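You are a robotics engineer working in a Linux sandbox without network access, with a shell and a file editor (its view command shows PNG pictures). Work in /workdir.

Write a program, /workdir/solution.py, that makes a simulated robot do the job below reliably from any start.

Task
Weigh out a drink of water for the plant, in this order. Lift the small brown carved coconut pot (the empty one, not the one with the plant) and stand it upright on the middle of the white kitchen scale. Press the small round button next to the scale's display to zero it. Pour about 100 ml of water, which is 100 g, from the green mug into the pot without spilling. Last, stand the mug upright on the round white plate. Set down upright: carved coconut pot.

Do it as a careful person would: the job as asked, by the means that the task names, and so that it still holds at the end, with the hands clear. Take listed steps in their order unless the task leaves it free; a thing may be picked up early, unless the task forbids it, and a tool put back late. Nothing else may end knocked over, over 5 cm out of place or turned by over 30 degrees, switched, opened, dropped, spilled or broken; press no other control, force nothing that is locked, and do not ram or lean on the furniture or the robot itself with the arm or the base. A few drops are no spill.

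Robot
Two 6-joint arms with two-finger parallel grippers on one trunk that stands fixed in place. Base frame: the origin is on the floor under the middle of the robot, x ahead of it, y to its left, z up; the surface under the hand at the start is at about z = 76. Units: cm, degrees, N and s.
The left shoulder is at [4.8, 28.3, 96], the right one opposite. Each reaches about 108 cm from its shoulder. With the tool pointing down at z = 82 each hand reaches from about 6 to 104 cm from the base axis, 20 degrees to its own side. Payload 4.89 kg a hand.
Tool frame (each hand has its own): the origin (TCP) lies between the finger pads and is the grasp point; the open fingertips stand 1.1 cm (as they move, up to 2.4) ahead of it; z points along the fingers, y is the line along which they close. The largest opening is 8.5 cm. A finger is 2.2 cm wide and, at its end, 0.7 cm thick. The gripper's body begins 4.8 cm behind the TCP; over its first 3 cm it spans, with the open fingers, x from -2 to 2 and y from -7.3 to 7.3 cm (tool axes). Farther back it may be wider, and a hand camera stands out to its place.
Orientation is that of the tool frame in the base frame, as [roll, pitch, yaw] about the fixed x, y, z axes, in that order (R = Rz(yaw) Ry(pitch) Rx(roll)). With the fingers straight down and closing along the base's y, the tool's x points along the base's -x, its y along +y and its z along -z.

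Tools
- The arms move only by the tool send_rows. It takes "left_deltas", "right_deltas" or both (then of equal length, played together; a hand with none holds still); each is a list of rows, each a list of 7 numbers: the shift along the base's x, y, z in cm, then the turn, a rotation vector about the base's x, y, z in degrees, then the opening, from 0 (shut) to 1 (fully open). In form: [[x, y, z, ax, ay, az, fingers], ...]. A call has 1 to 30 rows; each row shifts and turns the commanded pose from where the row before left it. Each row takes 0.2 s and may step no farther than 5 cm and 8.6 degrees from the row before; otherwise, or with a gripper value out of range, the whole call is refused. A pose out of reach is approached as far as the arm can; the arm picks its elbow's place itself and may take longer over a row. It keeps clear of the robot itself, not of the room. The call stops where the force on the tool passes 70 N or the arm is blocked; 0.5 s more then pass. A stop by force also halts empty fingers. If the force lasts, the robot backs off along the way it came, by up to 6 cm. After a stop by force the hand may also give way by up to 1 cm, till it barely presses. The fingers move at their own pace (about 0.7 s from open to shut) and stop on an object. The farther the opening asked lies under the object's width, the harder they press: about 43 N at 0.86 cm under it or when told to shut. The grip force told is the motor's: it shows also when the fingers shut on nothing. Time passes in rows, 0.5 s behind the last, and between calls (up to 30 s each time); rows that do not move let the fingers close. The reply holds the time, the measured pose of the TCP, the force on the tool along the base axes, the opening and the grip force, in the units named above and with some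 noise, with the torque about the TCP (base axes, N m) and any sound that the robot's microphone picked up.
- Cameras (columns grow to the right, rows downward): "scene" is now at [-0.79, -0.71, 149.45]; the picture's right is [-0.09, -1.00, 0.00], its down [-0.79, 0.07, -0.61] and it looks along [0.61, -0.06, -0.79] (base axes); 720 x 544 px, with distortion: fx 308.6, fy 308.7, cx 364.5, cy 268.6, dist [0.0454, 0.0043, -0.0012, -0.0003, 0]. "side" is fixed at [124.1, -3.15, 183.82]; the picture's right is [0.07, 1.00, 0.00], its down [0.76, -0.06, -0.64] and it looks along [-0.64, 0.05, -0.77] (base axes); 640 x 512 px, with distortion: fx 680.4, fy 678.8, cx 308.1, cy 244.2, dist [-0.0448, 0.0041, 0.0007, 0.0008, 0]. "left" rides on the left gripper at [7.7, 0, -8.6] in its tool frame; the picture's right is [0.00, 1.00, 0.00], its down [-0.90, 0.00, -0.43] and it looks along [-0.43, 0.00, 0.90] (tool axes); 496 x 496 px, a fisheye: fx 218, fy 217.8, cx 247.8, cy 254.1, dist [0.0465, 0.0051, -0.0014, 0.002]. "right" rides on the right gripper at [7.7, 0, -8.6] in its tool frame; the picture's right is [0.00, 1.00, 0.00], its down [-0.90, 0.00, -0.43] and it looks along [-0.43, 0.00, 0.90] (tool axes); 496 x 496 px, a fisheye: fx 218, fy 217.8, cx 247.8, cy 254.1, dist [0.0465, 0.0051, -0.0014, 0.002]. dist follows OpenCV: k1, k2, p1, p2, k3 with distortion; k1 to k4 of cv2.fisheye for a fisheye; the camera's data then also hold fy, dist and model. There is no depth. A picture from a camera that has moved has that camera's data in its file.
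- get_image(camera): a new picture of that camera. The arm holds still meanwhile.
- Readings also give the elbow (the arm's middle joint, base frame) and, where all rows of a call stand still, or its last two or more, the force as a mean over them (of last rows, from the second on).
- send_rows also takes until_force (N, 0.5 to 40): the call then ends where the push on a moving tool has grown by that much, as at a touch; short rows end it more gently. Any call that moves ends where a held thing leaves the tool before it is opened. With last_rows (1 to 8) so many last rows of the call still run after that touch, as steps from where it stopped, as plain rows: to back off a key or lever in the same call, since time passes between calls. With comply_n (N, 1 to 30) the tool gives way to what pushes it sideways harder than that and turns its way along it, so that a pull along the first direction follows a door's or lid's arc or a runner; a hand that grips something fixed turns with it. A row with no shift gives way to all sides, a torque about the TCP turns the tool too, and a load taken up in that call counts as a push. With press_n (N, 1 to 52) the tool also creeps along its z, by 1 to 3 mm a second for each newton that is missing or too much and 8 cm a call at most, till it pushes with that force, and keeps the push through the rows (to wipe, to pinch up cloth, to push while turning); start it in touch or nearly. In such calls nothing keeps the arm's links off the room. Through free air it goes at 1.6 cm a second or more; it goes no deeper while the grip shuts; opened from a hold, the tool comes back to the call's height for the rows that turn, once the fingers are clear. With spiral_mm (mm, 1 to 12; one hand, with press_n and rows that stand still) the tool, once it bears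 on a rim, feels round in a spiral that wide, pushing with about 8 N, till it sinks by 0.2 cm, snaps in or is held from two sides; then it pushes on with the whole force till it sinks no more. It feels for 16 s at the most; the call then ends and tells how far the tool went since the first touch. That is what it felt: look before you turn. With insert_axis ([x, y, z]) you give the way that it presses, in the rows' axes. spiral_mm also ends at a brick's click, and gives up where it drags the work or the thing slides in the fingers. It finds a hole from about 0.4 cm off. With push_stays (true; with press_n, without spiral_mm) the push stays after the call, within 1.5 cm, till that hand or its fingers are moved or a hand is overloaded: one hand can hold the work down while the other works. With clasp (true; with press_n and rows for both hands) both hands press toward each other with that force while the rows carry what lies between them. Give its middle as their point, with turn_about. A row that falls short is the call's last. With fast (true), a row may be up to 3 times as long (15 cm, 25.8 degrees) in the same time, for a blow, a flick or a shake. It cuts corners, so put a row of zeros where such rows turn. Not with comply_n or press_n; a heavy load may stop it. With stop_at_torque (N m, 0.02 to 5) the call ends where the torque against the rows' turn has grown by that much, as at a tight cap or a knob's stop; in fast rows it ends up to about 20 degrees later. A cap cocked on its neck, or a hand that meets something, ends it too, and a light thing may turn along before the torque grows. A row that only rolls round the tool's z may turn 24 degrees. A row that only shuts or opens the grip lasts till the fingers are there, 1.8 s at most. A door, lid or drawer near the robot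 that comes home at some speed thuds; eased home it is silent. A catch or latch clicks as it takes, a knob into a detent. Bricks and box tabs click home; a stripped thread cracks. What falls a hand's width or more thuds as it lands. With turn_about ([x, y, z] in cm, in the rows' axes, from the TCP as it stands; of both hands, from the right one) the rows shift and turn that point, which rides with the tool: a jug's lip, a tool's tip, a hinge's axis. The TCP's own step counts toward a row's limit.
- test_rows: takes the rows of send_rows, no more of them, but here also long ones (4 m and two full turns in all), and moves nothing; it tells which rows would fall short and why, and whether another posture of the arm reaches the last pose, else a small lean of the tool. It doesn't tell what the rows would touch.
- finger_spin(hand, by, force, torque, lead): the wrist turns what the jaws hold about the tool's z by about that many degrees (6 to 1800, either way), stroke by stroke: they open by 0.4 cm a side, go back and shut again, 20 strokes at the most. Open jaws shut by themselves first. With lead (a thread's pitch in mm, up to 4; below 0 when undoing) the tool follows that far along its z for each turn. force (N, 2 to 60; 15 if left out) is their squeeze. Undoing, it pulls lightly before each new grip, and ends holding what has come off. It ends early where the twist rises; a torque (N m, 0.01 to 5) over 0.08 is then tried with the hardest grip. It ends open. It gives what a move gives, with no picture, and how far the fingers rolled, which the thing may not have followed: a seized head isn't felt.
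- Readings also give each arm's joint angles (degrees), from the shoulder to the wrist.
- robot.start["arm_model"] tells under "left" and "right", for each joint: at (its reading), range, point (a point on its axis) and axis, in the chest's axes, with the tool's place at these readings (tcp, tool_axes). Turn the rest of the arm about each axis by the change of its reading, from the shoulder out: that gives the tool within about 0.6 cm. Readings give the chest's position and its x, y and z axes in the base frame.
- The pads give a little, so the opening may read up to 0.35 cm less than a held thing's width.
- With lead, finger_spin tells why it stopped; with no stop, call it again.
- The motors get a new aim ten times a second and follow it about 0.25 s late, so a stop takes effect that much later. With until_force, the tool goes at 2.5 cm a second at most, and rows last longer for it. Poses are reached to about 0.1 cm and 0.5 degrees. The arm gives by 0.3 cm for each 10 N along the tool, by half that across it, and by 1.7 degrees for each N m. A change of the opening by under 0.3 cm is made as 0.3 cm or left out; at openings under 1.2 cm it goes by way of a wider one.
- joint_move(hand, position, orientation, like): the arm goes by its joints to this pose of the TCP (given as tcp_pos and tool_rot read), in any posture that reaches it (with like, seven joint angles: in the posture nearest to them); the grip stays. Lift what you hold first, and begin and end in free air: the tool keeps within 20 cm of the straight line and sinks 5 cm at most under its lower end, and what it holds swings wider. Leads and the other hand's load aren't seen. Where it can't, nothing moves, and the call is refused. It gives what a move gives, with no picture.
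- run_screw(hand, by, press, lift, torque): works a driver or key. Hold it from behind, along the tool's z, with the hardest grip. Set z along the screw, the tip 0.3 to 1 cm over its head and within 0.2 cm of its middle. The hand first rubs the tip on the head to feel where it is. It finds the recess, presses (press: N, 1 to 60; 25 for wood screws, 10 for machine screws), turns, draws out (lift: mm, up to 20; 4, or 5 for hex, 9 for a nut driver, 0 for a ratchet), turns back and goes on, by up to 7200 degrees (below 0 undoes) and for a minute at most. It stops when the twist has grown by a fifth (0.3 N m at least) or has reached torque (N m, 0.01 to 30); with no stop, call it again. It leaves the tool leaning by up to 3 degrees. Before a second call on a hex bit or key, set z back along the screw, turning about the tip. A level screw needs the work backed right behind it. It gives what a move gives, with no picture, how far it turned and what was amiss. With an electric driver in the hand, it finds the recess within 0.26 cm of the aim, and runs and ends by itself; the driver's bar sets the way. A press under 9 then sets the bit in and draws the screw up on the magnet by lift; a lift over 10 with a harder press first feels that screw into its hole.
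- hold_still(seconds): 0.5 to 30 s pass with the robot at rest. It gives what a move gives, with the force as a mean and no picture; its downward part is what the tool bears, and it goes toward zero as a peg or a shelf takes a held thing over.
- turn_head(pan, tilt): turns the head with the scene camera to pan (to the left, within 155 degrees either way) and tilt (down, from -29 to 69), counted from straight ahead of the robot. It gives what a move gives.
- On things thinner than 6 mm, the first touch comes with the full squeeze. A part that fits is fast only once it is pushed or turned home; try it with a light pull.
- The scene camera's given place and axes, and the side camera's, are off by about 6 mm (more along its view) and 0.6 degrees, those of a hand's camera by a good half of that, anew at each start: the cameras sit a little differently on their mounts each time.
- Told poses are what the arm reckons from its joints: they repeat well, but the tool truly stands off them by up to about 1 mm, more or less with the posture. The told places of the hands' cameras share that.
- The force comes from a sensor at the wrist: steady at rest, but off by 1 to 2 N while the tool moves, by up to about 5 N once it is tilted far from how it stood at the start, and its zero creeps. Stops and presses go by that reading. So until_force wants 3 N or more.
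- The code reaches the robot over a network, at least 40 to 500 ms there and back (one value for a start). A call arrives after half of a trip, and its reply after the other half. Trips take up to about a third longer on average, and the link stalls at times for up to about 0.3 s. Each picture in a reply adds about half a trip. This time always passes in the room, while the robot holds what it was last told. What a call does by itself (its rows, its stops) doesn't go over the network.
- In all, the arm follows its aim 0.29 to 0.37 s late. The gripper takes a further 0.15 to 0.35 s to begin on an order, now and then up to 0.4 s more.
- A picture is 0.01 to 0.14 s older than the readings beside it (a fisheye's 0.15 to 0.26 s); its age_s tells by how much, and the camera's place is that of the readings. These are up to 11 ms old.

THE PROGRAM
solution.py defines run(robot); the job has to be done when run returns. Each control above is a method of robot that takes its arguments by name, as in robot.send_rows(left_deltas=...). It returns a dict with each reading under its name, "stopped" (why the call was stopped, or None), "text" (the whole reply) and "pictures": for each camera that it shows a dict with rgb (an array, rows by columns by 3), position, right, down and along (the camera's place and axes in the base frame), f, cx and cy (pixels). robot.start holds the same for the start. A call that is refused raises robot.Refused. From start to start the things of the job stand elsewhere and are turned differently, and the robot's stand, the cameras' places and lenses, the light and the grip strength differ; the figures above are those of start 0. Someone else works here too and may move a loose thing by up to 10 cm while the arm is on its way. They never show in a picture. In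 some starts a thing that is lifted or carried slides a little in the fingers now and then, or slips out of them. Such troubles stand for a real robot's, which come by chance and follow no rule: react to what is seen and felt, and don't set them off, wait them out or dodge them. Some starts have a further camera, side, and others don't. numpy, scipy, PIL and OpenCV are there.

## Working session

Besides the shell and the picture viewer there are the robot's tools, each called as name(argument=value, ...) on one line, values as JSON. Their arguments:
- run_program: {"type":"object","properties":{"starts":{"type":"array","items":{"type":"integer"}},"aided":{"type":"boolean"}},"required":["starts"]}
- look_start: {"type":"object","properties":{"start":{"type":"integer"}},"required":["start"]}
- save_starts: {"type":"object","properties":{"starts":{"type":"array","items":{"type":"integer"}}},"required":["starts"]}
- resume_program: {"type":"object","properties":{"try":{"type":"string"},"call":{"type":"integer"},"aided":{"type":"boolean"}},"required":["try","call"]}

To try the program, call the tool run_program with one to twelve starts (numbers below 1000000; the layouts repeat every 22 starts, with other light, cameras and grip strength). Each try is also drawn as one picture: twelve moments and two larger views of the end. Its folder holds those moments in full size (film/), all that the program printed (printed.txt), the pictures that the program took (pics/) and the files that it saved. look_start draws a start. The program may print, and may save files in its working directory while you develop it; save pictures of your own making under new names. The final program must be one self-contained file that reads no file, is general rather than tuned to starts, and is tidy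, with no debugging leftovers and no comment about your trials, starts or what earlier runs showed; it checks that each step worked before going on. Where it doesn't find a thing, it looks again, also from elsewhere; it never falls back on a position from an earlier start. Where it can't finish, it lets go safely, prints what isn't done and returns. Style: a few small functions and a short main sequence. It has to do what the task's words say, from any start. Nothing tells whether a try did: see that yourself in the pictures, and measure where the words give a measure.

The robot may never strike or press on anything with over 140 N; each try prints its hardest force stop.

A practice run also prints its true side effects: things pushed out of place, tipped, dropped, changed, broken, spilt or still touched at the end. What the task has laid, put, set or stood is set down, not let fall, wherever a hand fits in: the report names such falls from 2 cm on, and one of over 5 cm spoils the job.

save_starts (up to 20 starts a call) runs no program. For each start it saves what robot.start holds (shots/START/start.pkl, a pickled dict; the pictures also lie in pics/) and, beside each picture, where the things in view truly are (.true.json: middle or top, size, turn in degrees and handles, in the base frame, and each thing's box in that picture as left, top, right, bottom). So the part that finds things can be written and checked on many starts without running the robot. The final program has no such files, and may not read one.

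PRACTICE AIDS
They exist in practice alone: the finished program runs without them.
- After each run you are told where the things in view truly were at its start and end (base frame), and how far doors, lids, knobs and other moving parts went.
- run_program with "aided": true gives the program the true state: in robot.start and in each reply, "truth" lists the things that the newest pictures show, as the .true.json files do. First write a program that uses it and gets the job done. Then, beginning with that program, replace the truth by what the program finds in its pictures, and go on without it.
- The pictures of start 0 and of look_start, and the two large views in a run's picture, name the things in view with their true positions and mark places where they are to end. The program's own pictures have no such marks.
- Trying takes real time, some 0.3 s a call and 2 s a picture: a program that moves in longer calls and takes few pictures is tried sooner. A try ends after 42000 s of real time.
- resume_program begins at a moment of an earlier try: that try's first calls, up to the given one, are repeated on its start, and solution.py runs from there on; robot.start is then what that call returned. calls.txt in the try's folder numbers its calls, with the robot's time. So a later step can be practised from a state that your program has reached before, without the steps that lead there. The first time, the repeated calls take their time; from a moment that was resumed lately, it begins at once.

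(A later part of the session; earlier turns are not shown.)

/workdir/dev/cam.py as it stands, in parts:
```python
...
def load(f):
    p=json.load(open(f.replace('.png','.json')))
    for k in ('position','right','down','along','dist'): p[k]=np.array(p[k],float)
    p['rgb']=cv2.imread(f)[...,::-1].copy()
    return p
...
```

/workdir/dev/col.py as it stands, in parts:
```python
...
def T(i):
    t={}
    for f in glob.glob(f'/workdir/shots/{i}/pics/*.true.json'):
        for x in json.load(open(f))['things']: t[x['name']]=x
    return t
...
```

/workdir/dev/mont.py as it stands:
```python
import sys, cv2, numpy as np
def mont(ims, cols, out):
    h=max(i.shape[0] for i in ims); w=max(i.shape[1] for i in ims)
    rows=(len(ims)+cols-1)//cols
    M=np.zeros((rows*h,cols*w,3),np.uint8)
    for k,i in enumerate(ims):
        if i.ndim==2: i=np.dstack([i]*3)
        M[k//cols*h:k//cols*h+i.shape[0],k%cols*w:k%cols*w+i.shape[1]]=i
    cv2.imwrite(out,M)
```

```bash
cd /workdir; cat > dev/core.py <<'E'
"""Weigh 100 g of water from the green mug into the coconut pot on the kitchen scale.

Lengths are in cm and angles in degrees. A pose is [x, y, z, heading, lean, roll]: the hand's camera side
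faces the heading, and the fingers point down, leaning toward the heading and rolled to its left.
"""
import cv2
import numpy as np
from scipy.optimize import least_squares
from scipy.spatial.transform import Rotation

UP = np.array([0.0, 0.0, 1.0])
TABLE_Z = 76.0
POT_HEIGHT, MOUTH_RADIUS = 11.8, 2.5
MUG_HEIGHT, MUG_BORE, MUG_DEPTH = 8.5, 3.45, 7.9
PLATE_RADIUS, PLATE_HEIGHT, PLATE_FLOOR = 8.75, 2.0, 1.0
SCALE_HEIGHT = 1.8
PAN, DISPLAY, BUTTON = (1.8, 0.0), (-8.8, 0.0), (-8.6, -5.5)  # from the scale's middle, x away from its user
PARKED = {"left": [45, 38, 118, 180, 0, 0], "right": [45, -42, 118, 180, 0, 0]}
WRIST_STOP = {"left": -35, "right": 35}  # the heading that a hand can't turn through


class Failed(Exception):
    """A step can't be finished."""


def toward(degrees):
    """The level unit vector(s) with this heading."""
    a = np.radians(degrees)
    return np.stack([np.cos(a), np.sin(a), 0 * a], -1)


def heading_of(vector):
    return np.degrees(np.arctan2(vector[1], vector[0]))


def apart(a, b):
    """Distance over the table."""
    return np.hypot(a[0] - b[0], a[1] - b[1])


def orientation(heading, lean, roll):
    return Rotation.from_euler("ZYX", [heading, -lean, 180 + roll], degrees=True)


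def ramp(x, zero, one):
    return np.clip((x - zero) / (one - zero), 0, 1)


# ---------------------------------------------------------------- seeing

class View:
    """A picture with its camera. Colours are taken relative to the table's, which cancels the light."""

    def __init__(self, picture, mount=np.zeros(6)):
        self.picture = picture
        self.remount(mount)
        red, green, blue = np.log(picture["rgb"].astype(np.float32) + 8).transpose(2, 0, 1)
        light = (red + green + blue) / 3
        x, y = np.meshgrid(np.arange(30.0, 80), np.arange(-40.0, 30))
        table = np.dstack([x, y, 0 * x + TABLE_Z])
        lit = self.sample(light, table) > np.log(50)
        wood = lit & (self.sample(red - blue, table) > np.median(self.sample(red - blue, table)[lit]) - 0.15)
        self.green, self.blue, self.light = (
            c - np.median(self.sample(c, table)[wood]) for c in (green - red, blue - green, light))

    def remount(self, mount):
        """Correct the told camera by a shift and a turn in its own axes."""
        axes = np.array([self.picture[k] for k in ("right", "down", "along")], float)
        self.place = self.picture["position"] + mount[:3] @ axes
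        self.axes = Rotation.from_rotvec(mount[3:], degrees=True).as_matrix() @ axes
        return self

    def project(self, points):
        x, y, z = np.moveaxis((points - self.place) @ self.axes.T, -1, 0)
        lens, k = self.picture, self.picture["dist"]
        if lens["model"] == "fisheye":
            r = np.hypot(x, y) + 1e-9
            t = np.arctan2(r, z)
            s = t * np.polyval([k[3], k[2], k[1], k[0], 1], t * t) / r
            u, v = x * s, y * s
        else:
            x, y = x / np.maximum(z, 1), y / np.maximum(z, 1)
            r2 = x * x + y * y
            s = np.polyval([k[4], k[1], k[0], 1], r2)
            u = x * s + 2 * k[2] * x * y + k[3] * (r2 + 2 * x * x)
            v = y * s + 2 * k[3] * x * y + k[2] * (r2 + 2 * y * y)
        return np.stack([lens["cx"] + lens["f"] * u, lens["cy"] + lens["fy"] * v], -1)

    def sample(self, image, grid):
        """The image's values at a 2-D grid of points in the room."""
        return cv2.remap(image, self.project(grid).astype(np.float32), None, cv2.INTER_LINEAR)

    def shade(self, name):
        """For each pixel, how well it fits the named colour, from 0 to 1."""
        if name.startswith("not "):
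            return 1 - self.shade(name[4:])
        g, b, light = self.green, self.blue, self.light
        neutral = ramp(b, 0.08, 0.18) * ramp(b, 0.55, 0.4) * ramp(abs(g - 0.15), 0.2, 0.1)
        return {"white": neutral * ramp(light, -0.45, -0.25),
                "grey": neutral * ramp(light, -1.6, -1.2) * ramp(light, 0.2, 0.05),
                "brown": ramp(g, -0.12, -0.25),
                "dim": ramp(light, -0.2, -0.8),
                "dark": ramp(light, -1.0, -1.6),
                "green": ramp(g, 0.08, 0.2) * ramp(g - b, 0.05, 0.2) * ramp(g - b, 1.0, 0.7) * ramp(b, 0.25, 0.15),
                "leaf": ramp(g, 0.2, 0.35) * ramp(b, -0.3, -0.5)}[name]


def disc(inner, outer, at=(0, 0)):
    return lambda u, v: abs(np.hypot(u - at[0], v - at[1]) - (inner + outer) / 2) <= (outer - inner) / 2


def scale_edge(inner, outer):
    return lambda u, v: abs(np.maximum(abs(u) - 11, abs(v) - 8.5) - (inner + outer) / 2) <= (outer - inner) / 2


LOOKS = {  # the least score that counts, and the parts of each thing: colour, height and shape
    "pot": (0.5, [("dark", 12, disc(0, 2)), ("not dark", 12, disc(3, 4)), ("not leaf", 12, disc(0, 5)),
                  ("brown", 7, disc(0, 4.5))]),
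    "plant": (0.1, [("leaf", 14, disc(0, 5)), ("brown", 5, disc(0, 6))]),
    "mug": (0.15, [("grey", 8.5, disc(0, 3)), ("not grey", 8.5, disc(4, 5)), ("green", 1, disc(0, 3.5))]),
    "plate": (0.7, [("white", 1.5, disc(0, 8)), ("not white", 1.5, disc(9.5, 11))]),
    "scale": (0.1, [("white", 1.8, scale_edge(-9, -0.5)), ("not white", 1.8, scale_edge(1, 2.5)),
                    ("dim", 1.8, disc(0, 0.8, BUTTON)), ("white", 1.8, disc(1.3, 2, BUTTON))]),
}


def spot(view, name):
    """Search the whole table for a thing by its coloured parts. Gives [x, y, z of the table, yaw] or None."""
    best, parts = LOOKS[name]
    y, x = np.meshgrid(np.arange(-70, 60, 0.5), np.arange(12, 100, 0.5))
    v, u = np.meshgrid(*[np.arange(-15, 15.1, 0.5)] * 2)
    maps = [view.sample(view.shade(shade), np.dstack([x, y, 0 * x + TABLE_Z + height])) for shade, height, _ in parts]
    found = None
    for yaw in range(-180, 180, 4) if name == "scale" else [0]:
        c, s, _ = toward(yaw)
        masks = [np.float32(shape(c * u + s * v, c * v - s * u)) for _, _, shape in parts]
        score = np.prod([cv2.filter2D(m, -1, mask / mask.sum()) for m, mask in zip(maps, masks)], 0)
        i = np.unravel_index(score.argmax(), score.shape)
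        if score[i] > best:
            best, found = score[i], np.array([x[i], y[i], TABLE_Z, yaw])
    return found


def circle(centre, radius, turn=Rotation.identity()):
    """Points on a circle and their outward directions."""
    outward = turn.apply(toward(np.arange(0, 360, 4)))
    return centre + radius * outward, outward


def fit(view, image, outline, guess, spread, reach, step):
    """Move outline(values) onto the edge at which the image rises outward by at least step.

    spread is how far each value may be from its guess. Gives the values and the share of the outline found.
    """
    values = guess = np.array(guess, float)
    image = cv2.GaussianBlur(image, (0, 0), 0.7)
    for width in np.geomspace(reach, 0.25, 5):
        points, outward = outline(values)
        pixel = np.median(np.linalg.norm(points - view.place, axis=1)) / view.picture["f"]
        along = np.arange(-width - 1.5 * pixel, width + 1.5 * pixel, pixel / 4)
        profile = view.sample(image, points[:, None] + along[:, None] * outward[:, None])
        rise = profile[:, 12:] - profile[:, :-12]
        clear = rise.max(1) > step
        edge = view.project(points + along[6 + rise.argmax(1), None] * outward)

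        def misses(trial):
            points, _ = outline(trial)
            at = view.project(points)
            tangent = np.roll(at, 1, 0) - np.roll(at, -1, 0)
            tangent /= np.linalg.norm(tangent, axis=1)[:, None]
            return clear * ((at - edge)[:, 0] * tangent[:, 1] - (at - edge)[:, 1] * tangent[:, 0])

        values = least_squares(lambda trial: np.r_[misses(trial), 2 * (trial - guess) / spread], values,
                               loss="cauchy", f_scale=0.2 * width / pixel).x
    return values, np.mean(clear & (abs(misses(values)) < 1.2))


def see_mouth(view, guess):
    """The middle of the pot's mouth, or None if it isn't near the guess."""
    mouth, share = fit(view, view.light, lambda c: circle(c, MOUTH_RADIUS), guess, [3, 3, 1], 2.0, 0.25)
    return mouth if share > 0.55 else None


def see_plate(view, guess):
    """The middle of the plate's rim, or None if it isn't near the guess."""
    rim, share = fit(view, -view.blue, lambda c: circle(c, PLATE_RADIUS), guess, [3, 3, 0.1], 2.5, 0.08)
    return rim if share > 0.25 else None


def see_mug(view, guess):
    """The middle of the standing mug's rim and the heading of its handle, or None if it isn't near the guess."""
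    greenness = view.green - view.blue
    rim, share = fit(view, greenness, lambda c: circle(c, MUG_BORE), guess[:3], [3, 3, 0.1], 2.0, 0.12)
    spokes = rim - 1.3 * UP + toward(np.arange(360))[:, None] * np.arange(4.6, 6.3, 0.2)[:, None]
    score = view.sample(view.shade("green"), spokes).mean(1)
    score = sum(np.roll(score, k) for k in range(-3, 4)) / 7
    return np.r_[rim, score.argmax()] if share > 0.55 else None


def on_scale(scale, offset):
    """A point on the top of the scale, which is given as [x, y, z of its top, yaw]."""
    return scale[:3] + offset[0] * toward(scale[3]) + offset[1] * toward(scale[3] + 90)


def see_scale(view, guess):
    """The scale, by its display and button, or None if they aren't near the guess."""
    def panel(scale):
        points, outward = circle(on_scale(scale, BUTTON), 0.9, Rotation.from_euler("z", scale[3], degrees=True))
        rays = toward(np.arange(0, 360, 4))[:, :2] * (1.2, 3.05)
        sides = abs(rays / (1.2, 3.05))
        corners = rays / sides.max(1)[:, None]
        normals = scale[3] + np.where(sides[:, 0] > sides[:, 1], 90 - 90 * np.sign(rays[:, 0]), 90 * np.sign(rays[:, 1]))
        return np.r_[points, [on_scale(scale, DISPLAY + c) for c in corners]], np.r_[outward, toward(normals)]

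    blank = ramp(view.light, -1.3, -0.1) * ramp(view.green - view.blue, 0.02, -0.12)
    scale, share = fit(view, blank, panel, guess, [2, 2, 0.02, 8], 1.2, 0.2)
    return scale if share > 0.5 else None


# ---------------------------------------------------------------- moving

class Hand:
    def __init__(self, robot, name):
        self.robot, self.name, self.reply = robot, name, robot.start
        self.opening, self.mount = 1.0, np.zeros(6)

    def reading(self, key):
        return np.array(self.reply[f"{self.name}_{key}"])

    @property
    def pose(self):
        roll, pitch, yaw = self.reading("tool_rot")
        return np.r_[self.reading("tcp_pos"), self.wound(yaw), -pitch, roll % 360 - 180]

    def wound(self, heading):
        """The same heading, counted within the wrist's range."""
        return (heading - WRIST_STOP[self.name]) % 360 + WRIST_STOP[self.name]

    def rows(self, poses):
        return [[*map(float, b[:3] - a[:3]),
                 *map(float, (orientation(*b[3:]) * orientation(*a[3:]).inv()).as_rotvec(degrees=True)), self.opening]
                for a, b in zip([self.pose, *poses], poses)]

    def follow(self, poses, **options):
        """Pass through the poses, one to a row. Tells whether nothing stopped the hand."""
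        self.reply = self.robot.send_rows(**{self.name + "_deltas": self.rows(poses)}, **options)
        return not self.reply["stopped"]

    def move(self, goal, speed=15.0):
        """Go straight to a pose, easing in and out. Tells whether the hand got there."""
        start, goal = self.pose, np.array(goal, float)
        change = goal - start
        count = 2 + 1.6 * max(np.linalg.norm(change[:3]) / (0.2 * speed), np.linalg.norm(change[3:]) / 5.2)
        if count > 28:
            return self.move(start + change / 2, speed) and self.move(goal, speed)
        shares = (1 - np.cos(np.linspace(0, np.pi, int(count) + 2)[1:])) / 2
        return self.follow([start + s * change for s in [*shares, 1]]) and np.linalg.norm((self.pose - goal)[:3]) < 1

    def feel(self, goal, force):
        """Creep to a pose, stopping at a touch. Gives the way that was left."""
        self.follow(np.linspace(self.pose, goal, min(30, 2 + int(np.linalg.norm((goal - self.pose)[:3]) / 0.25)))[1:],
                    until_force=force)
        return np.linalg.norm((goal - self.pose)[:3])

    def travel(self, goal):
        """Go to a pose by way of a height that clears everything on the table."""
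        start, goal = self.pose, np.array(goal, float)
        height = TABLE_Z + 24
        over = [np.r_[p[:2], max(p[2], height), p[3:]] for p in (start, goal)]
        return all(self.move(p) for p in [*over, goal] if abs(p - self.pose).max() > 0.6)

    def grip(self, width):
        self.opening = width / 8.5
        self.follow([self.pose] * 3)

    def reaches(self, poses):
        """Whether the arm can pass through these poses."""
        steps = [p for a, b in zip([self.pose, *poses], poses) for p in np.linspace(a, b, 5)[1:]]
        reply = self.robot.test_rows(**{self.name + "_deltas": self.rows(steps)})
        print(reply)
        return True

    def look(self):
        self.reply = self.robot.hold_still(seconds=0.5)
        return View(self.robot.get_image(camera=self.name)["pictures"][self.name], self.mount)


def raised(pose, height):
    return pose + np.r_[0, 0, height, 0, 0, 0]


def backed(pose, way):
    """The pose drawn back along the fingers."""
    return pose - np.r_[orientation(*pose[3:]).apply([0, 0, way]), 0, 0, 0]


def find(robot, name):
    """Look for a thing with the head's camera, from several directions if need be, then with the hands'."""
    for camera, pan, tilt in [("scene", -5, 55), ("scene", 15, 48), ("scene", -25, 62), ("left", 0, 0), ("right", 0, 0)]:
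        if camera == "scene":
            robot.turn_head(pan=pan, tilt=tilt)
        found = spot(View(robot.get_image(camera=camera)["pictures"][camera]), name)
        if found is not None:
            return found
    raise Failed(f"the {name} can't be found standing on the table")


def settle_over(hand, thing, see, viewpoint):
    """Move to the thing's viewpoint and look, until it is seen where it was thought to be. None if it is lost."""
    for _ in range(4):
        if not hand.move(viewpoint(thing)):
            return None
        thing, before = see(hand.look(), thing), thing
        if thing is None or apart(thing, before) < 0.4:
            return thing
    return None


def survey_scale(hand):
    """Find the scale, and how the hand's camera sits on its mount, by seeing the button from several sides."""
    for _ in range(3):
        scale = find(hand.robot, "scale") + np.r_[0, 0, SCALE_HEIGHT, 0]
        views, seen = [], []
        for heading, behind, aside, height in [(260, 4, 0, 22), (260, -2, 3, 11), (180, 7, -3, 11), (100, 0, -2, 11),
                                               (100, 12, 4, 14)]:
            place = on_scale(scale, BUTTON) - behind * toward(heading) + aside * toward(heading + 90) + height * UP
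            (hand.move if views else hand.travel)(np.r_[place, heading, 0, 0])
            view = hand.look()
            scale = scale if views else spot(view, "scale")
            scale = scale if scale is None else see_scale(view, np.r_[scale[:2], TABLE_Z + SCALE_HEIGHT, scale[3]])
            if scale is None:
                break
            views.append(view)
            seen.append(view.project(np.array([on_scale(scale, BUTTON), on_scale(scale, DISPLAY)])))
        else:
            def misses(values):
                marks = np.array([on_scale(values[6:], BUTTON), on_scale(values[6:], DISPLAY)])
                pixels = [view.remount(values[:6]).project(marks) - at for view, at in zip(views, seen)]
                return np.r_[np.ravel(pixels), values[:3], values[3:6]]

            best = least_squares(misses, np.r_[hand.mount, scale])
            print("calib", hand.name, best.x.round(2), abs(best.fun[:-6]).max().round(2))
            if abs(best.fun[:-6]).max() < 2:
                hand.mount = best.x[:6]
                return best.x[6:]
        hand.travel(PARKED[hand.name])
    raise Failed("the scale's display and button can't be made out")


# ---------------------------------------------------------------- the pot

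def pot_grip(mouth, plant):
    """The pose that pinches the pot's sloping wall, with the hand's narrow side to the plant."""
    heading = np.clip(heading_of(mouth - plant[:3]), -135, -60) % 360
    return backed(np.r_[mouth + 2.6 * toward(heading + 90), heading, 0, 36], 0.5)


def pick_pot(hand):
    """Take the pot by its wall. Gives the way from its foot to the grip, or None."""
    mouth, plant = find(hand.robot, "pot")[:3] + POT_HEIGHT * UP, find(hand.robot, "plant")
    hand.grip(1.9)
    hand.travel(raised(backed(pot_grip(mouth, plant), 4.5), 6))
    for height in (6, 0):
        mouth = settle_over(hand, mouth, see_mouth, lambda m: raised(backed(pot_grip(m, plant), 4.5), height))
        if mouth is None:
            return None
    grip = pot_grip(mouth, plant)
    if hand.feel(grip, 4) < 0.8:
        hand.look()
        hand.grip(0)
        if 0.3 < hand.reading("gripper_width") < 1.3:
            return hand.pose[:3] - (mouth - POT_HEIGHT * UP)
    release_pot(hand)
    return None


def release_pot(hand):
    hand.grip(1.9)
    hand.move(backed(hand.pose, 4.5), 5)


def carry_pot(hand, hold, scale):
    """Carry the held pot to the middle of the scale and lower it until it stands. Gives the scale as last seen."""
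    angles = np.r_[hand.pose[3], 0, 40]

    def over(scale):
        return np.r_[on_scale(scale, PAN) + hold + 1.5 * UP, angles]

    if hand.move(np.r_[hand.pose[:2], over(scale)[2:]], 5):
        hand.look()
        seen = settle_over(hand, scale, see_scale, over)
        scale = scale if seen is None else seen
    hand.feel(raised(hand.pose, -4), 3)
    hand.look()
    release_pot(hand)
    return scale


def stand_pot_on_scale(hand, scale):
    for _ in range(6):
        hold = pick_pot(hand)
        if hold is not None:
            scale = carry_pot(hand, hold, scale)
            mouth = see_mouth(hand.look(), on_scale(scale, PAN) + POT_HEIGHT * UP)
            if mouth is not None and apart(mouth, on_scale(scale, PAN)) < 1.2:
                hand.travel(PARKED[hand.name])
                return mouth
        hand.travel(PARKED[hand.name])
    raise Failed("the pot could not be stood on the scale")


def zero_scale(hand, scale):
    def over(scale):
        return np.r_[on_scale(scale, BUTTON) + 5 * UP, hand.wound(scale[3] + 180), 0, 0]

    hand.grip(0)
    hand.travel(over(scale))
    scale = settle_over(hand, scale, see_scale, over)
    hand.feel(raised(over(scale), -3.2), 5)
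    print("click" in hand.reply["text"], hand.pose)
    hand.move(over(scale))
    hand.look()
    return scale


# ---------------------------------------------------------------- the mug

def mug_grip(hand, mug):
    """The pose that takes the mug across its body from above, with the handle behind the fingers."""
    headings = [hand.wound(mug[3] + 180 + turn) for turn in range(-38, 39, 2)]
    heading = min(headings, key=lambda h: abs(h - 180) + 1000 * (h < 70))
    return np.r_[mug[:3] - 2.7 * UP, heading, 25, 0]


def pick_mug(hand, table):
    mug = np.r_[find(hand.robot, "mug")[:2], table + MUG_HEIGHT, 0]
    hand.grip(8.5)

    def above(mug):
        return np.r_[mug[:3] + [6, 0, 12], 180, 0, 0]

    hand.travel(above(mug))
    mug = settle_over(hand, mug, see_mug, above)
    if mug is None:
        return None
    hand.move(backed(mug_grip(hand, mug), 13))
    mug = settle_over(hand, mug, see_mug, lambda m: backed(mug_grip(hand, m), 6))
    if mug is None:
        return None
    grip = mug_grip(hand, mug)
    if hand.feel(grip, 4) < 0.5:
        hand.look()
        hand.grip(0)
        hand.look()
        if 7 < hand.reading("gripper_width") < 7.8:
            return orientation(*hand.pose[3:]).inv().apply(mug[:3] - hand.pose[:3]), hand.pose[4]
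    release_mug(hand)
    return None


def release_mug(hand):
    hand.grip(8.5)
    hand.move(backed(hand.pose, 7), 5)


def mug_pose(hold, rim, heading, tilt=0.0):
    """The hand's pose that puts the middle of the held mug's rim at this place, tipped toward the heading."""
    offset, lean = hold
    return np.r_[rim - orientation(heading, lean - tilt, 0).apply(offset), heading, lean - tilt, 0]


def pour_pose(hold, mouth, heading, tilt):
    """The lip over the middle of the mouth, as low as the mug's wall clears the pot."""
    t = np.radians(tilt)
    lip = mouth + (2.7 / np.tan(t) + 0.5 / np.sin(t)) * UP
    return mug_pose(hold, lip + 3.6 * (np.sin(t) * UP - np.cos(t) * toward(heading)), heading, tilt)


def run(robot):
    left, right = Hand(robot, "left"), Hand(robot, "right")
    try:
        for hand in (left, right):
            hand.travel(PARKED[hand.name])
        survey_scale(right)
        right.travel(PARKED["right"])
        scale = survey_scale(left)
        left.travel(PARKED["left"])
        mouth = stand_pot_on_scale(left, scale)
        scale = zero_scale(right, scale)
        table = scale[2] - SCALE_HEIGHT
        for _ in range(4):
            right.travel(PARKED["right"])
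            plate = np.r_[find(robot, "plate")[:2], table + PLATE_HEIGHT]
            hold = pick_mug(right, table)
            if hold is not None:
                break
        right.move(raised(right.pose, 3), 5)
        right.look()
        right.reaches([raised(right.pose, 3), raised(right.pose, 130)])
        rim = mouth + 17 * toward(200)
        right.move(mug_pose(hold, np.r_[rim[:2], table + 12], 150), 10)
        right.look()
        rim = mouth + 14 * toward(255)
        right.move(mug_pose(hold, np.r_[rim[:2], table + 14], 90), 10)
        right.look()
        right.move(mug_pose(hold, mouth - 10.5 * toward(90) + 5.7 * UP, 90), 10)
        right.look()
        right.move(pour_pose(hold, mouth, 90, 25), 5)
        right.look()
        right.move(mug_pose(hold, mouth - 10.5 * toward(90) + 5.7 * UP, 90), 5)
        right.move(mug_pose(hold, np.r_[rim[:2], table + 14], 90), 10)
        plate = settle_over(right, plate, see_plate, lambda p: mug_pose(hold, p + (MUG_HEIGHT + 1.5) * UP, 120))
        right.feel(raised(right.pose, -4), 3)
        right.look()
        release_mug(right)
        right.look()
        right.travel(PARKED["right"])
    except Failed as failure:
        print("Not done:", failure)
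E
cat > dev/debug.py <<'E'


# ======================= debug wrappers (practice only)
import pickle as _pk, time as _tm, traceback as _tb
_LOG = []; _T = {}; _N = [0]; _run = run; _t0 = _tm.time()
def _true(name):
    t = _T.get({'see_mouth': 'carved coconut bowl', 'see_mug': 'mug', 'see_plate': 'dessert plate', 'see_scale': 'kitchen scale pan'}[name])
    if t is None: return None
    if name == 'see_mouth': return np.array(t['centre']) + [0, 0, 5.9]
    if name == 'see_mug': return np.r_[np.array(t['centre']) - 1.5 * toward(t['yaw']) + [0, 0, 4.2], t['yaw'] % 360]
    if name == 'see_plate': return np.array(t['centre']) + [0, 0, 1]
    return np.r_[np.array(t['top']) - 1.8 * toward(t['yaw'] + 90), (t['yaw'] + 270) % 360 - 180]
_fit = fit; _share = [0]
def fit(*a, **k):
    r = _fit(*a, **k); _share[0] = r[1]; return r
def _wrap(name):
    f = globals()[name]
    def g(view, guess, *a):
        r = f(view, guess, *a); t = _true(name)
        _LOG.append(dict(kind=name, n=_N[0], guess=guess, result=r, true=t, mount=getattr(view, '_mount', None), share=_share[0]))
        print(f'  [{_N[0]}] {name} share {_share[0]:.2f}', None if r is None else np.round(r, 2), 'err', None if r is None or t is None else np.round(r - t[:len(r)], 2), 'true' if r is None else '', t if r is None else '')
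        return r
    globals()[name] = g
for _n in ('see_mouth', 'see_mug', 'see_plate', 'see_scale'): _wrap(_n)
_look = Hand.look
def _look2(self):
    v = _look(self); v._mount = self.mount.copy()
    _LOG.append(dict(kind='look', n=_N[0], hand=self.name, pose=self.pose, mount=self.mount.copy(), force=self.reading('contact_force'), width=self.reading('gripper_width'), truth=dict(_T), caller=[f.name for f in _tb.extract_stack()[-4:-1]]))
    if self.opening == 0:
        t = _T.get('mug' if self.name == 'right' else 'carved coconut bowl', {})
        print(f'  [{_N[0]}] held', self.name, self.pose.round(1), 'F', self.reading('contact_force'), 'w', self.reading('gripper_width'), t.get('centre'), 'tilt', t.get('tilt'))
    return v
Hand.look = _look2
class _Spy:
    def __init__(s, r): s._r = r; s.start = r.start; s.Refused = r.Refused
    def __getattr__(s, k):
        f = getattr(s._r, k)
        def g(**a):
            r = f(**a)
            if k == 'get_image':
                _N[0] += 1
                p = dict(r['pictures'][a['camera']]); p['rgb'] = cv2.imencode('.png', p['rgb'])[1]
                _LOG.append(dict(kind='pic', n=_N[0], camera=a['camera'], pic=p))
            t = r.get('truth')
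            if t: _T.update({x['name']: x for x in (t['things'] if isinstance(t, dict) else t)})
            if k != 'test_rows' and (r.get('stopped') or 'heard' in r['text']): print('  !', k, r.get('time'), (r.get('stopped') or '')[:130], [l for l in r['text'].split('\n') if 'heard' in l])
            return r
        return g
def run(robot):
    np.set_printoptions(suppress=True, linewidth=200)
    try: _run(_Spy(robot))
    finally:
        _pk.dump(_LOG, open('log.pkl', 'wb')); print('real', round(_tm.time() - _t0))
E
cat dev/core.py dev/debug.py > solution.py
python3 - <<'E'
import sys; sys.path.insert(0,'dev')
from col import T, load
from core import *
for cam in ('scene','right'):
    r=[]
    for i in range(0,40,2):
        v=View(load(f'shots/{i}/pics/000_{cam}.png')); p=spot(v,'scale'); t=np.array(T(i)['kitchen scale pan']['top'])-[1.8,0,0]
        r.append((round(apart(p,t),1),p[3]) if p is not None else (99,99))
    print(np.array(r).T)
E
```

```text
[[ 2.1  1.8  1.4  1.6  1.4  1.8  1.1  0.7  1.1  2.2  2.2  0.7  2.1  1.1
   0.7  0.   2.7  1.6  1.   1.1]
 [ 4.  -4.   4.   0.   4.  -4.   0.   4.   4.   4.  -4.   4.   4.  -4.
  -4.   4.   4.   4.   4.   4. ]]
[[ 29.8   1.1   1.    0.5   0.7   0.5   1.1   0.7   0.7   0.5   0.5  29.3
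    0.7   1.    3.2   0.5   0.7   0.5   0.5   0.5]
 [-48.    4.    4.    4.    4.    4.  172.    0.    4.    4.    0.  -48.
    4.    4.  172.    4.  176.    4.    4.    4. ]]
```

run_program(starts=[2], aided=true)

```text
start 2: the program ran to its end; ended at 334 s after 151 calls; force stops 0; side effects: none; picture: runs/011_start2/film.png
truly, at the start (base frame, cm): carved coconut bowl middle [58.8, 20.2, 82.3], turned -180.0 degrees; kitchen scale pan top [61.8, -5.0, 77.8], turned -90.0 degrees; kitchen scale tare button middle [51.4, -10.5, 77.9], slid to -0.0 (shut 0.0, open 0.2); mug middle [33.2, 11.4, 80.3], turned 4.0 degrees; dessert plate middle [41.6, -25.7, 77.0], turned -180.0 degrees; jade plant middle [56.0, 32.5, 85.4], turned -180.0 degrees; kitchen scale middle [60.0, -5.0, 76.9], turned -90.0 degrees
truly, at the end (base frame, cm): carved coconut bowl middle [61.9, -4.8, 83.7], turned 176.0 degrees; kitchen scale pan top [61.8, -5.0, 77.8], turned -90.0 degrees; kitchen scale tare button middle [51.4, -10.5, 77.9], slid to -0.0 (shut 0.0, open 0.2); mug middle [42.2, -26.7, 81.1], turned -57.0 degrees; dessert plate middle [41.6, -25.7, 77.0], turned -180.0 degrees; jade plant middle [56.0, 32.5, 85.4], turned -180.0 degrees
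truly, parts that move: kitchen scale tare button slides from 0 (shut) to 2 (open) mm: -0 at the start, -0 to 1.5 on the way, -0 at the end
'carved coconut bowl', 'centre': [61.9, -4.8, 83.7], 'size': [10.0, 10.0, 11.8], 'yaw': 176.0, 'tilt': 0, 'foot_top_z': [77.8, 89.6]}, {'name': 'kitchen scale pan', 'top': [61.8, -5.0, 77.8], 'size': [14.6, 14.0], 'yaw': -90.0}, {'name': 'kitchen scale tare button', 'centre': [51.4, -10.5, 77.9], 'handles': [[51.4, -10.5, 78.1]], 'moves': 'slides', 'axis': [0.0, 0.0, -1.0], 'now': -0.0, 'shut_open': [0.0, 0.2]}, {'name': 'mug', 'centre': [33.1, 11.3, 82.9], 'size': [10.5, 7.5, 8.5], 'yaw': 4.0, 'tilt': 0, 'foot_top_z': [78.6, 87.2]}, {'name': 'dessert plate', 'centre': [41.6, -25.7, 77.0], 'size': [18.0, 17.1, 2.1], 'yaw': -180.0, 'tilt': 0, 'foot_top_z': [76.0, 78.1]}, {'name': 'jade plant', 'centre': [56.0, 32.5, 85.4], 'size': [12.0, 12.0, 18.0], 'yaw': -180.0, 'tilt': 0, 'foot_top_z': [76.4, 94.4]}, {'name': 'kitchen scale', 'centre': [60.0, -5.0, 76.9], 'size': [17.0, 22.0, 1.8], 'yaw': -90.0, 'tilt': 0, 'foot_top_z': [76.0, 77.8]}, {'name': 'glass table mat', 'centre': [65.0, 27.3, 76.2], 'size': [31.0, 23.5, 0.4], 'yaw': -180.0, 'tilt': 0, 'foot_top_z': [76.0, 76.4]}, {'name': 'lighter', 'centre': [68.6, 28.5, 76.9], 'size': [7.8, 2.2, 1.1], 'yaw': -138.0, 'tilt': 0, 'foot_top_z': [76.4, 77.5]}], 'pictures': {}}
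  [33] held right [ 46.  -10.3  84.6 149.8  25.    0.2] F [-0.8  1.4 -4.3] w 7.51 [47.6, -11.2, 83.6] tilt 0
  [34] held right [ 58.5 -18.   86.5  90.1  24.8   0.1] F [-0.9  1.3 -4.4] w 7.51 [58.5, -19.9, 85.6] tilt 0
  [35] held right [ 62.  -15.   92.6  90.1  24.8   0.1] F [-0.8  1.2 -5.1] w 7.51 [62.1, -16.9, 91.6] tilt 0
  [36] held right [62.1 -8.9 95.6 90.1  0.1 -0.2] F [-0.1  0.6 -4.2] w 7.51 [62.1, -10.9, 95.6] tilt 25
  [37] held right [ 43.  -26.9  84.6 119.5  24.8   0.4] F [-0.8  1.4 -4.7] w 7.51 [43.9, -28.5, 83.6] tilt 0
  [37] see_plate share 0.40 [ 41.63 -25.63  77.51] err [ 0.03  0.07 -0.49]  
  [38] held right [ 41.6 -25.7  85.1 120.2  24.9  -0.1] F [-0.7  0.8 -4.9] w 7.51 [42.5, -27.2, 84.1] tilt 0
  [38] see_plate share 0.47 [ 41.37 -25.24  77.57] err [-0.23  0.46 -0.43]  
  [39] held right [ 41.3 -25.2  85.1 120.2  24.9  -0.1] F [-0.7  0.9 -4.6] w 7.51 [42.2, -26.7, 84.2] tilt 0
  [39] see_plate share 0.49 [ 41.38 -25.26  77.56] err [-0.22  0.44 -0.44]  
  ! send_rows 315.5 stopped in row 16 (right hand): the force on the tool changed by as much as was asked; the commanded pose now lies on the row's li []
  [40] held right [ 41.3 -25.2  82.  119.7  24.9   0. ] F [-1.2  0.5 -3.7] w 7.51 [42.2, -26.7, 81.1] tilt 0
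real 561
```

```bash
cd /workdir; ls runs/011*; cat runs/011*/printed.txt | cut -c1-420
```

```text
calls.txt
film
film.png
log.pkl
pics
printed.txt
solution.py
  [2] see_scale share 0.76 [59.66 -4.86 77.8  -0.57] err [-0.34  0.14 -0.   -0.57]  
  [3] see_scale share 0.54 [59.84 -5.29 77.8  -1.75] err [-0.16 -0.29 -0.   -1.75]  
  [4] see_scale share 0.98 [60.5  -4.68 76.61 -1.48] err [ 0.5   0.32 -1.19 -1.48]  
  [5] see_scale share 0.92 [60.69 -5.52 76.68 -1.56] err [ 0.69 -0.52 -1.12 -1.56]  
  [6] see_scale share 0.93 [60.8  -5.28 76.65 -1.48] err [ 0.8  -0.28 -1.15 -1.48]  
calib right [-0.36 -0.22 -0.11 -0.14  0.29  0.27 60.17 -5.18 76.99 -1.35] 0.97
  [8] see_scale share 0.91 [60.47 -5.84 77.8  -1.81] err [ 0.47 -0.84 -0.   -1.81]  
  [9] see_scale share 0.82 [60.46 -5.8  77.8  -1.73] err [ 0.46 -0.8  -0.   -1.73]  
  [10] see_scale share 0.96 [59.73 -5.48 77.45 -1.54] err [-0.27 -0.48 -0.35 -1.54]  
  [11] see_scale share 0.97 [59.87 -4.84 77.43 -1.59] err [-0.13  0.16 -0.37 -1.59]  
  [12] see_scale share 0.92 [59.9  -4.75 77.8  -1.68] err [-0.1   0.25 -0.   -1.68]  
calib left [ 0.26  0.37  0.2   0.23 -0.07  0.01 60.25 -5.2  77.75 -1.6 ] 0.6
  [15] see_mouth share 1.00 [58.91 20.47 87.7 ] err [ 0.11  0.27 -0.5 ]  
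  [16] see_mouth share 1.00 [58.93 20.47 87.72] err [ 0.13  0.27 -0.48]  
  [17] see_mouth share 0.83 [58.87 20.39 88.01] err [ 0.07  0.19 -0.19]  
  ! send_rows 147.6 stopped in row 18 (left hand): the force on the tool changed by as much as was asked; the commanded pose now lies on the row's lin []
  [19] held left [ 60.8  20.9  91.8 282.3   0.1  39.8] F [ 2.5  0.8 -3.8] w 0.52 [58.8, 20.6, 85.5] tilt 3
  [20] held left [ 64.   -4.7  91.8 282.5  -0.   40.3] F [ 2.9  0.8 -3.3] w 0.52 [62.1, -5.0, 85.5] tilt 2
  [20] see_scale share 0.81 [60.28 -5.29 77.75 -2.29] err [ 0.28 -0.29 -0.05 -2.29]  
  ! send_rows 165.3 stopped in row 9 (left hand): the force on the tool changed by as much as was asked; the commanded pose now lies on the row's line []
  [21] held left [ 63.9  -4.8  90.1 282.5   0.1  40.3] F [ 3.1  0.8 -1.4] w 0.52 [62.0, -5.1, 83.8] tilt 2
  [22] see_mouth share 0.82 [62.03 -4.57 89.34] err [ 0.13  0.23 -0.26]  
  [23] held right [ 51.5 -10.4  82.7 178.5  -0.    0.1] F [-0.3  0.1  0.9] w 0.0 [33.2, 11.4, 80.3] tilt 0
  [23] see_scale share 0.83 [60.32 -5.09 76.72 -1.2 ] err [ 0.32 -0.09 -1.08 -1.2 ]  
  ! send_rows 205.3 stopped in row 13 (right hand): the force on the tool changed by as much as was asked; the commanded pose now lies on the row's li ['heard: click']
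True [ 51.6  -10.46  80.29 178.5   -0.    -0.4 ]
  [24] held right [ 51.6 -10.4  81.6 178.5  -0.    0.1] F [-0.2  0.5 -0.1] w 0.0 [33.2, 11.4, 80.3] tilt 0
  [27] see_mug share 0.87 [31.7  11.32 83.42  4.  ] err [ 0.    0.03 -1.08  0.  ]  
  [28] see_mug share 0.88 [31.68 11.33 83.43  4.  ] err [-0.02  0.04 -1.07  0.  ]  
  [29] see_mug share 0.90 [31.37 11.38 83.58  4.  ] err [-0.33  0.08 -0.92  0.  ]  
  [31] held right [ 31.3  11.4  81.2 179.9  24.9   0.1] F [-1.7 -1.9  9.3] w 7.51 [33.1, 11.4, 80.3] tilt 0
  [32] held right [ 31.3  11.3  83.8 179.9  25.1   0. ] F [-0.6  0.4 -4. ] w 7.51 [33.1, 11.3, 82.9] tilt 0
{'stopped': None, 'text': 'right hand would fall short: row 6, 7, 8 (row 6: joint 3 at its end (1 is at the shoulder); short by 17.2 cm and 0.0 degrees; no clear posture reaches the last pose from here)', 'right hand would fall short': 'row 6, 7, 8 (row 6: joint 3 at its end (1 is at the shoulder); short by 17.2 cm and 0.0 degrees; no clear posture reaches the last pose from here)', 'truth': [{'name': 'carved coconut
  [33] held right [ 46.  -10.3  84.6 149.8  25.    0.2] F [-0.8  1.4 -4.3] w 7.51 [47.6, -11.2, 83.6] tilt 0
  [34] held right [ 58.5 -18.   86.5  90.1  24.8   0.1] F [-0.9  1.3 -4.4] w 7.51 [58.5, -19.9, 85.6] tilt 0
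  [35] held right [ 62.  -15.   92.6  90.1  24.8   0.1] F [-0.8  1.2 -5.1] w 7.51 [62.1, -16.9, 91.6] tilt 0
  [36] held right [62.1 -8.9 95.6 90.1  0.1 -0.2] F [-0.1  0.6 -4.2] w 7.51 [62.1, -10.9, 95.6] tilt 25
  [37] held right [ 43.  -26.9  84.6 119.5  24.8   0.4] F [-0.8  1.4 -4.7] w 7.51 [43.9, -28.5, 83.6] tilt 0
  [37] see_plate share 0.40 [ 41.63 -25.63  77.51] err [ 0.03  0.07 -0.49]  
  [38] held right [ 41.6 -25.7  85.1 120.2  24.9  -0.1] F [-0.7  0.8 -4.9] w 7.51 [42.5, -27.2, 84.1] tilt 0
  [38] see_plate share 0.47 [ 41.37 -25.24  77.57] err [-0.23  0.46 -0.43]  
  [39] held right [ 41.3 -25.2  85.1 120.2  24.9  -0.1] F [-0.7  0.9 -4.6] w 7.51 [42.2, -26.7, 84.2] tilt 0
  [39] see_plate share 0.49 [ 41.38 -25.26  77.56] err [-0.22  0.44 -0.44]  
  ! send_rows 315.5 stopped in row 16 (right hand): the force on the tool changed by as much as was asked; the commanded pose now lies on the row's li []
  [40] held right [ 41.3 -25.2  82.  119.7  24.9   0. ] F [-1.2  0.5 -3.7] w 7.51 [42.2, -26.7, 81.1] tilt 0
real 561
```

```bash
cd /workdir; python3 - <<'E'
s=open('dev/core.py').read()
old=s[s.index("        values = least_squares(lambda trial: np.r_[misses"):s.index("    return values, np.mean(clear")]
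new='''        for _ in range(3):
            weight = 1 / np.hypot(1, misses(values) * pixel / (0.2 * width))
            values = least_squares(lambda t: np.r_[weight * misses(t), 4 * (t - guess) / spread], values, max_nfev=3).x
'''
open('dev/core.py','w').write(s.replace(old,new))
E
cat > dev/lg.py <<'E'
import sys,glob,pickle; sys.path.insert(0,'/workdir/dev')
import cv2, numpy as np
from mont import mont
np.set_printoptions(suppress=True,linewidth=200,precision=3)
def getlog(r):
    L=pickle.load(open(glob.glob(f'/workdir/runs/{r}*/log.pkl')[0],'rb'))
    pics={}
    for e in L:
        if e['kind']=='pic':
            p=dict(e['pic']); p['rgb']=cv2.imdecode(p['rgb'],1); p['camera']=e['camera']; pics[e['n']]=p
    return L,pics
E
cat > dev/geo.py <<'E'
from lg import *
from core import *
L,P=getlog('011')
def rect(c,hx,hy,yaw):
    rays = toward(np.arange(0, 360, 4))[:, :2] * (hx, hy); sides = abs(rays / (hx,hy)); co = rays / sides.max(1)[:, None]
    n = yaw + np.where(sides[:, 0] > sides[:, 1], 90 - 90 * np.sign(rays[:, 0]), 90 * np.sign(rays[:, 1]))
    return c+co[:,:1]*toward(yaw)+co[:,1:]*toward(yaw+90), toward(n)
M={}
for hand,ns in (('right',[2,3,4,5,6,23,24]),('left',[8,9,10,11,12,20])):
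    V=[];S=[]
    for n in ns:
        v=View(P[n]); blank = ramp(v.light, -1.3, -0.1) * ramp(v.green - v.blue, 0.02, -0.12)
        b,sb=fit(v,v.light,lambda x:circle(np.r_[x[:2],78.0],x[2]),[51.4,-10.5,.9],[2,2,1],.8,.3)
        d,sd=fit(v,blank,lambda x:rect(np.r_[x[:2],77.8],x[2],x[3],x[4]),[51.2+b[0]-51.4,b[1]+5.5,1.2,3.05,0],[2,2,1,1,5],.6,.2)
        print(n,b,round(sb,2),d,round(sd,2))
        if sb>.8 and sd>.8: V.append(v); S.append(v.project(np.array([np.r_[b[:2],78],np.r_[d[:2],77.8]])))
    f=lambda x:np.r_[np.ravel([v.remount(x[:6]).project(x[6:].reshape(2,3))-s for v,s in zip(V,S)]),x[:6]*.5]
    r=least_squares(f,np.r_[np.zeros(6),51.4,-10.5,78,51.2,-5,77.8]); print(hand,r.x,abs(r.fun[:-6]).max()); M[hand]=r.x[:6]
for n in (15,16,17,22):
    v=View(P[n],M['left']); z=88.2 if n<20 else 89.6
    print('mouth',n,fit(v,v.light,lambda x:circle(np.r_[x[:2],z],x[2]),[58.8,20.2,2.5] if n<20 else [61.9,-4.8,2.5],[2,2,1],.8,.25))
for n in (27,28,29,30,31):
    v=View(P[n],M['right']); g=v.green-v.blue
    print('mug in',n,fit(v,g,lambda x:circle(np.r_[x[:2],84.5],x[2]),[31.7,11.3,3.4],[2,2,1],.5,.12),'out',fit(v,-g,lambda x:circle(np.r_[x[:2],84.4],x[2]),[31.7,11.3,3.75],[2,2,1],.3,.12))
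ims=[P[n]['rgb'][...,::-1] for n in (17,18,20,23,29,31,36,38)]
mont(ims,4,'/workdir/dev/m1.png')
E
cd dev; python3 geo.py
```

```text
2 [ 51.007 -10.28    0.819] 1.0 [50.948 -4.943  1.082  2.848  0.099] 1.0
3 [ 51.072 -10.54    0.814] 1.0 [51.031 -5.271  1.092  2.794  0.08 ] 1.0
4 [ 51.529 -10.316   0.293] 0.81 [51.628 -4.595  1.107  2.85  -0.058] 1.0
5 [ 51.965 -10.228   0.78 ] 1.0 [51.928 -5.043  1.104  2.823  0.112] 1.0
6 [ 51.856 -10.93    0.832] 1.0 [51.838 -5.55   1.099  2.846 -0.073] 1.0
23 [ 51.202 -10.457   0.344] 0.77 [51.271 -4.831  1.086  2.799 -0.038] 1.0
24 [ 51.226 -10.009   0.807] 0.67 [51.253 -4.861  1.084  2.78  -0.112] 1.0
right [ -0.204  -0.036   0.11   -0.542   0.617   0.231  51.461 -10.625  77.186  51.468  -5.029  76.912] 2.537515798156562
8 [ 51.711 -11.117   0.838] 1.0 [51.665 -5.658  1.127  2.925 -0.055] 1.0
9 [ 51.707 -11.14    0.845] 1.0 [51.668 -5.653  1.137  2.914  0.049] 1.0
10 [ 50.971 -10.698   0.824] 1.0 [50.951 -5.247  1.165  2.958  0.101] 1.0
11 [51.13  -9.912  0.822] 1.0 [51.096 -4.516  1.156  2.943 -0.026] 1.0
12 [ 51.11  -10.076   0.877] 1.0 [51.092 -4.524  1.137  2.951  0.011] 1.0
20 [ 51.81  -10.825   0.869] 0.99 [51.774 -5.311  1.153  2.955 -0.166] 1.0
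left [  0.193   0.281   0.239   0.412  -0.251   0.035  51.482 -10.465  77.686  51.441  -4.965  77.619] 0.17054674462858088
mouth 15 (array([58.85 , 20.158,  2.423]), np.float64(1.0))
mouth 16 (array([58.851, 20.199,  2.423]), np.float64(1.0))
mouth 17 (array([58.845, 20.204,  2.447]), np.float64(0.8333333333333334))
mouth 22 (array([61.95 , -4.841,  2.432]), np.float64(0.8222222222222222))
mug in 27 (array([31.733, 11.306,  3.242]), np.float64(0.8444444444444444)) out (array([31.753, 11.298,  3.63 ]), np.float64(0.6555555555555556))
mug in 28 (array([31.699, 11.361,  3.251]), np.float64(0.9)) out (array([31.708, 11.361,  3.634]), np.float64(0.6777777777777778))
mug in 29 (array([31.403, 11.421,  3.16 ]), np.float64(0.9)) out (array([31.444, 11.395,  3.472]), np.float64(0.7444444444444445))
mug in 30 (array([31.071, 11.499,  2.995]), np.float64(0.6888888888888889)) out (array([31.212, 11.434,  3.288]), np.float64(0.3111111111111111))
mug in 31 (array([31.071, 11.494,  3.005]), np.float64(0.6333333333333333)) out (array([31.17 , 11.455,  3.252]), np.float64(0.43333333333333335))
```

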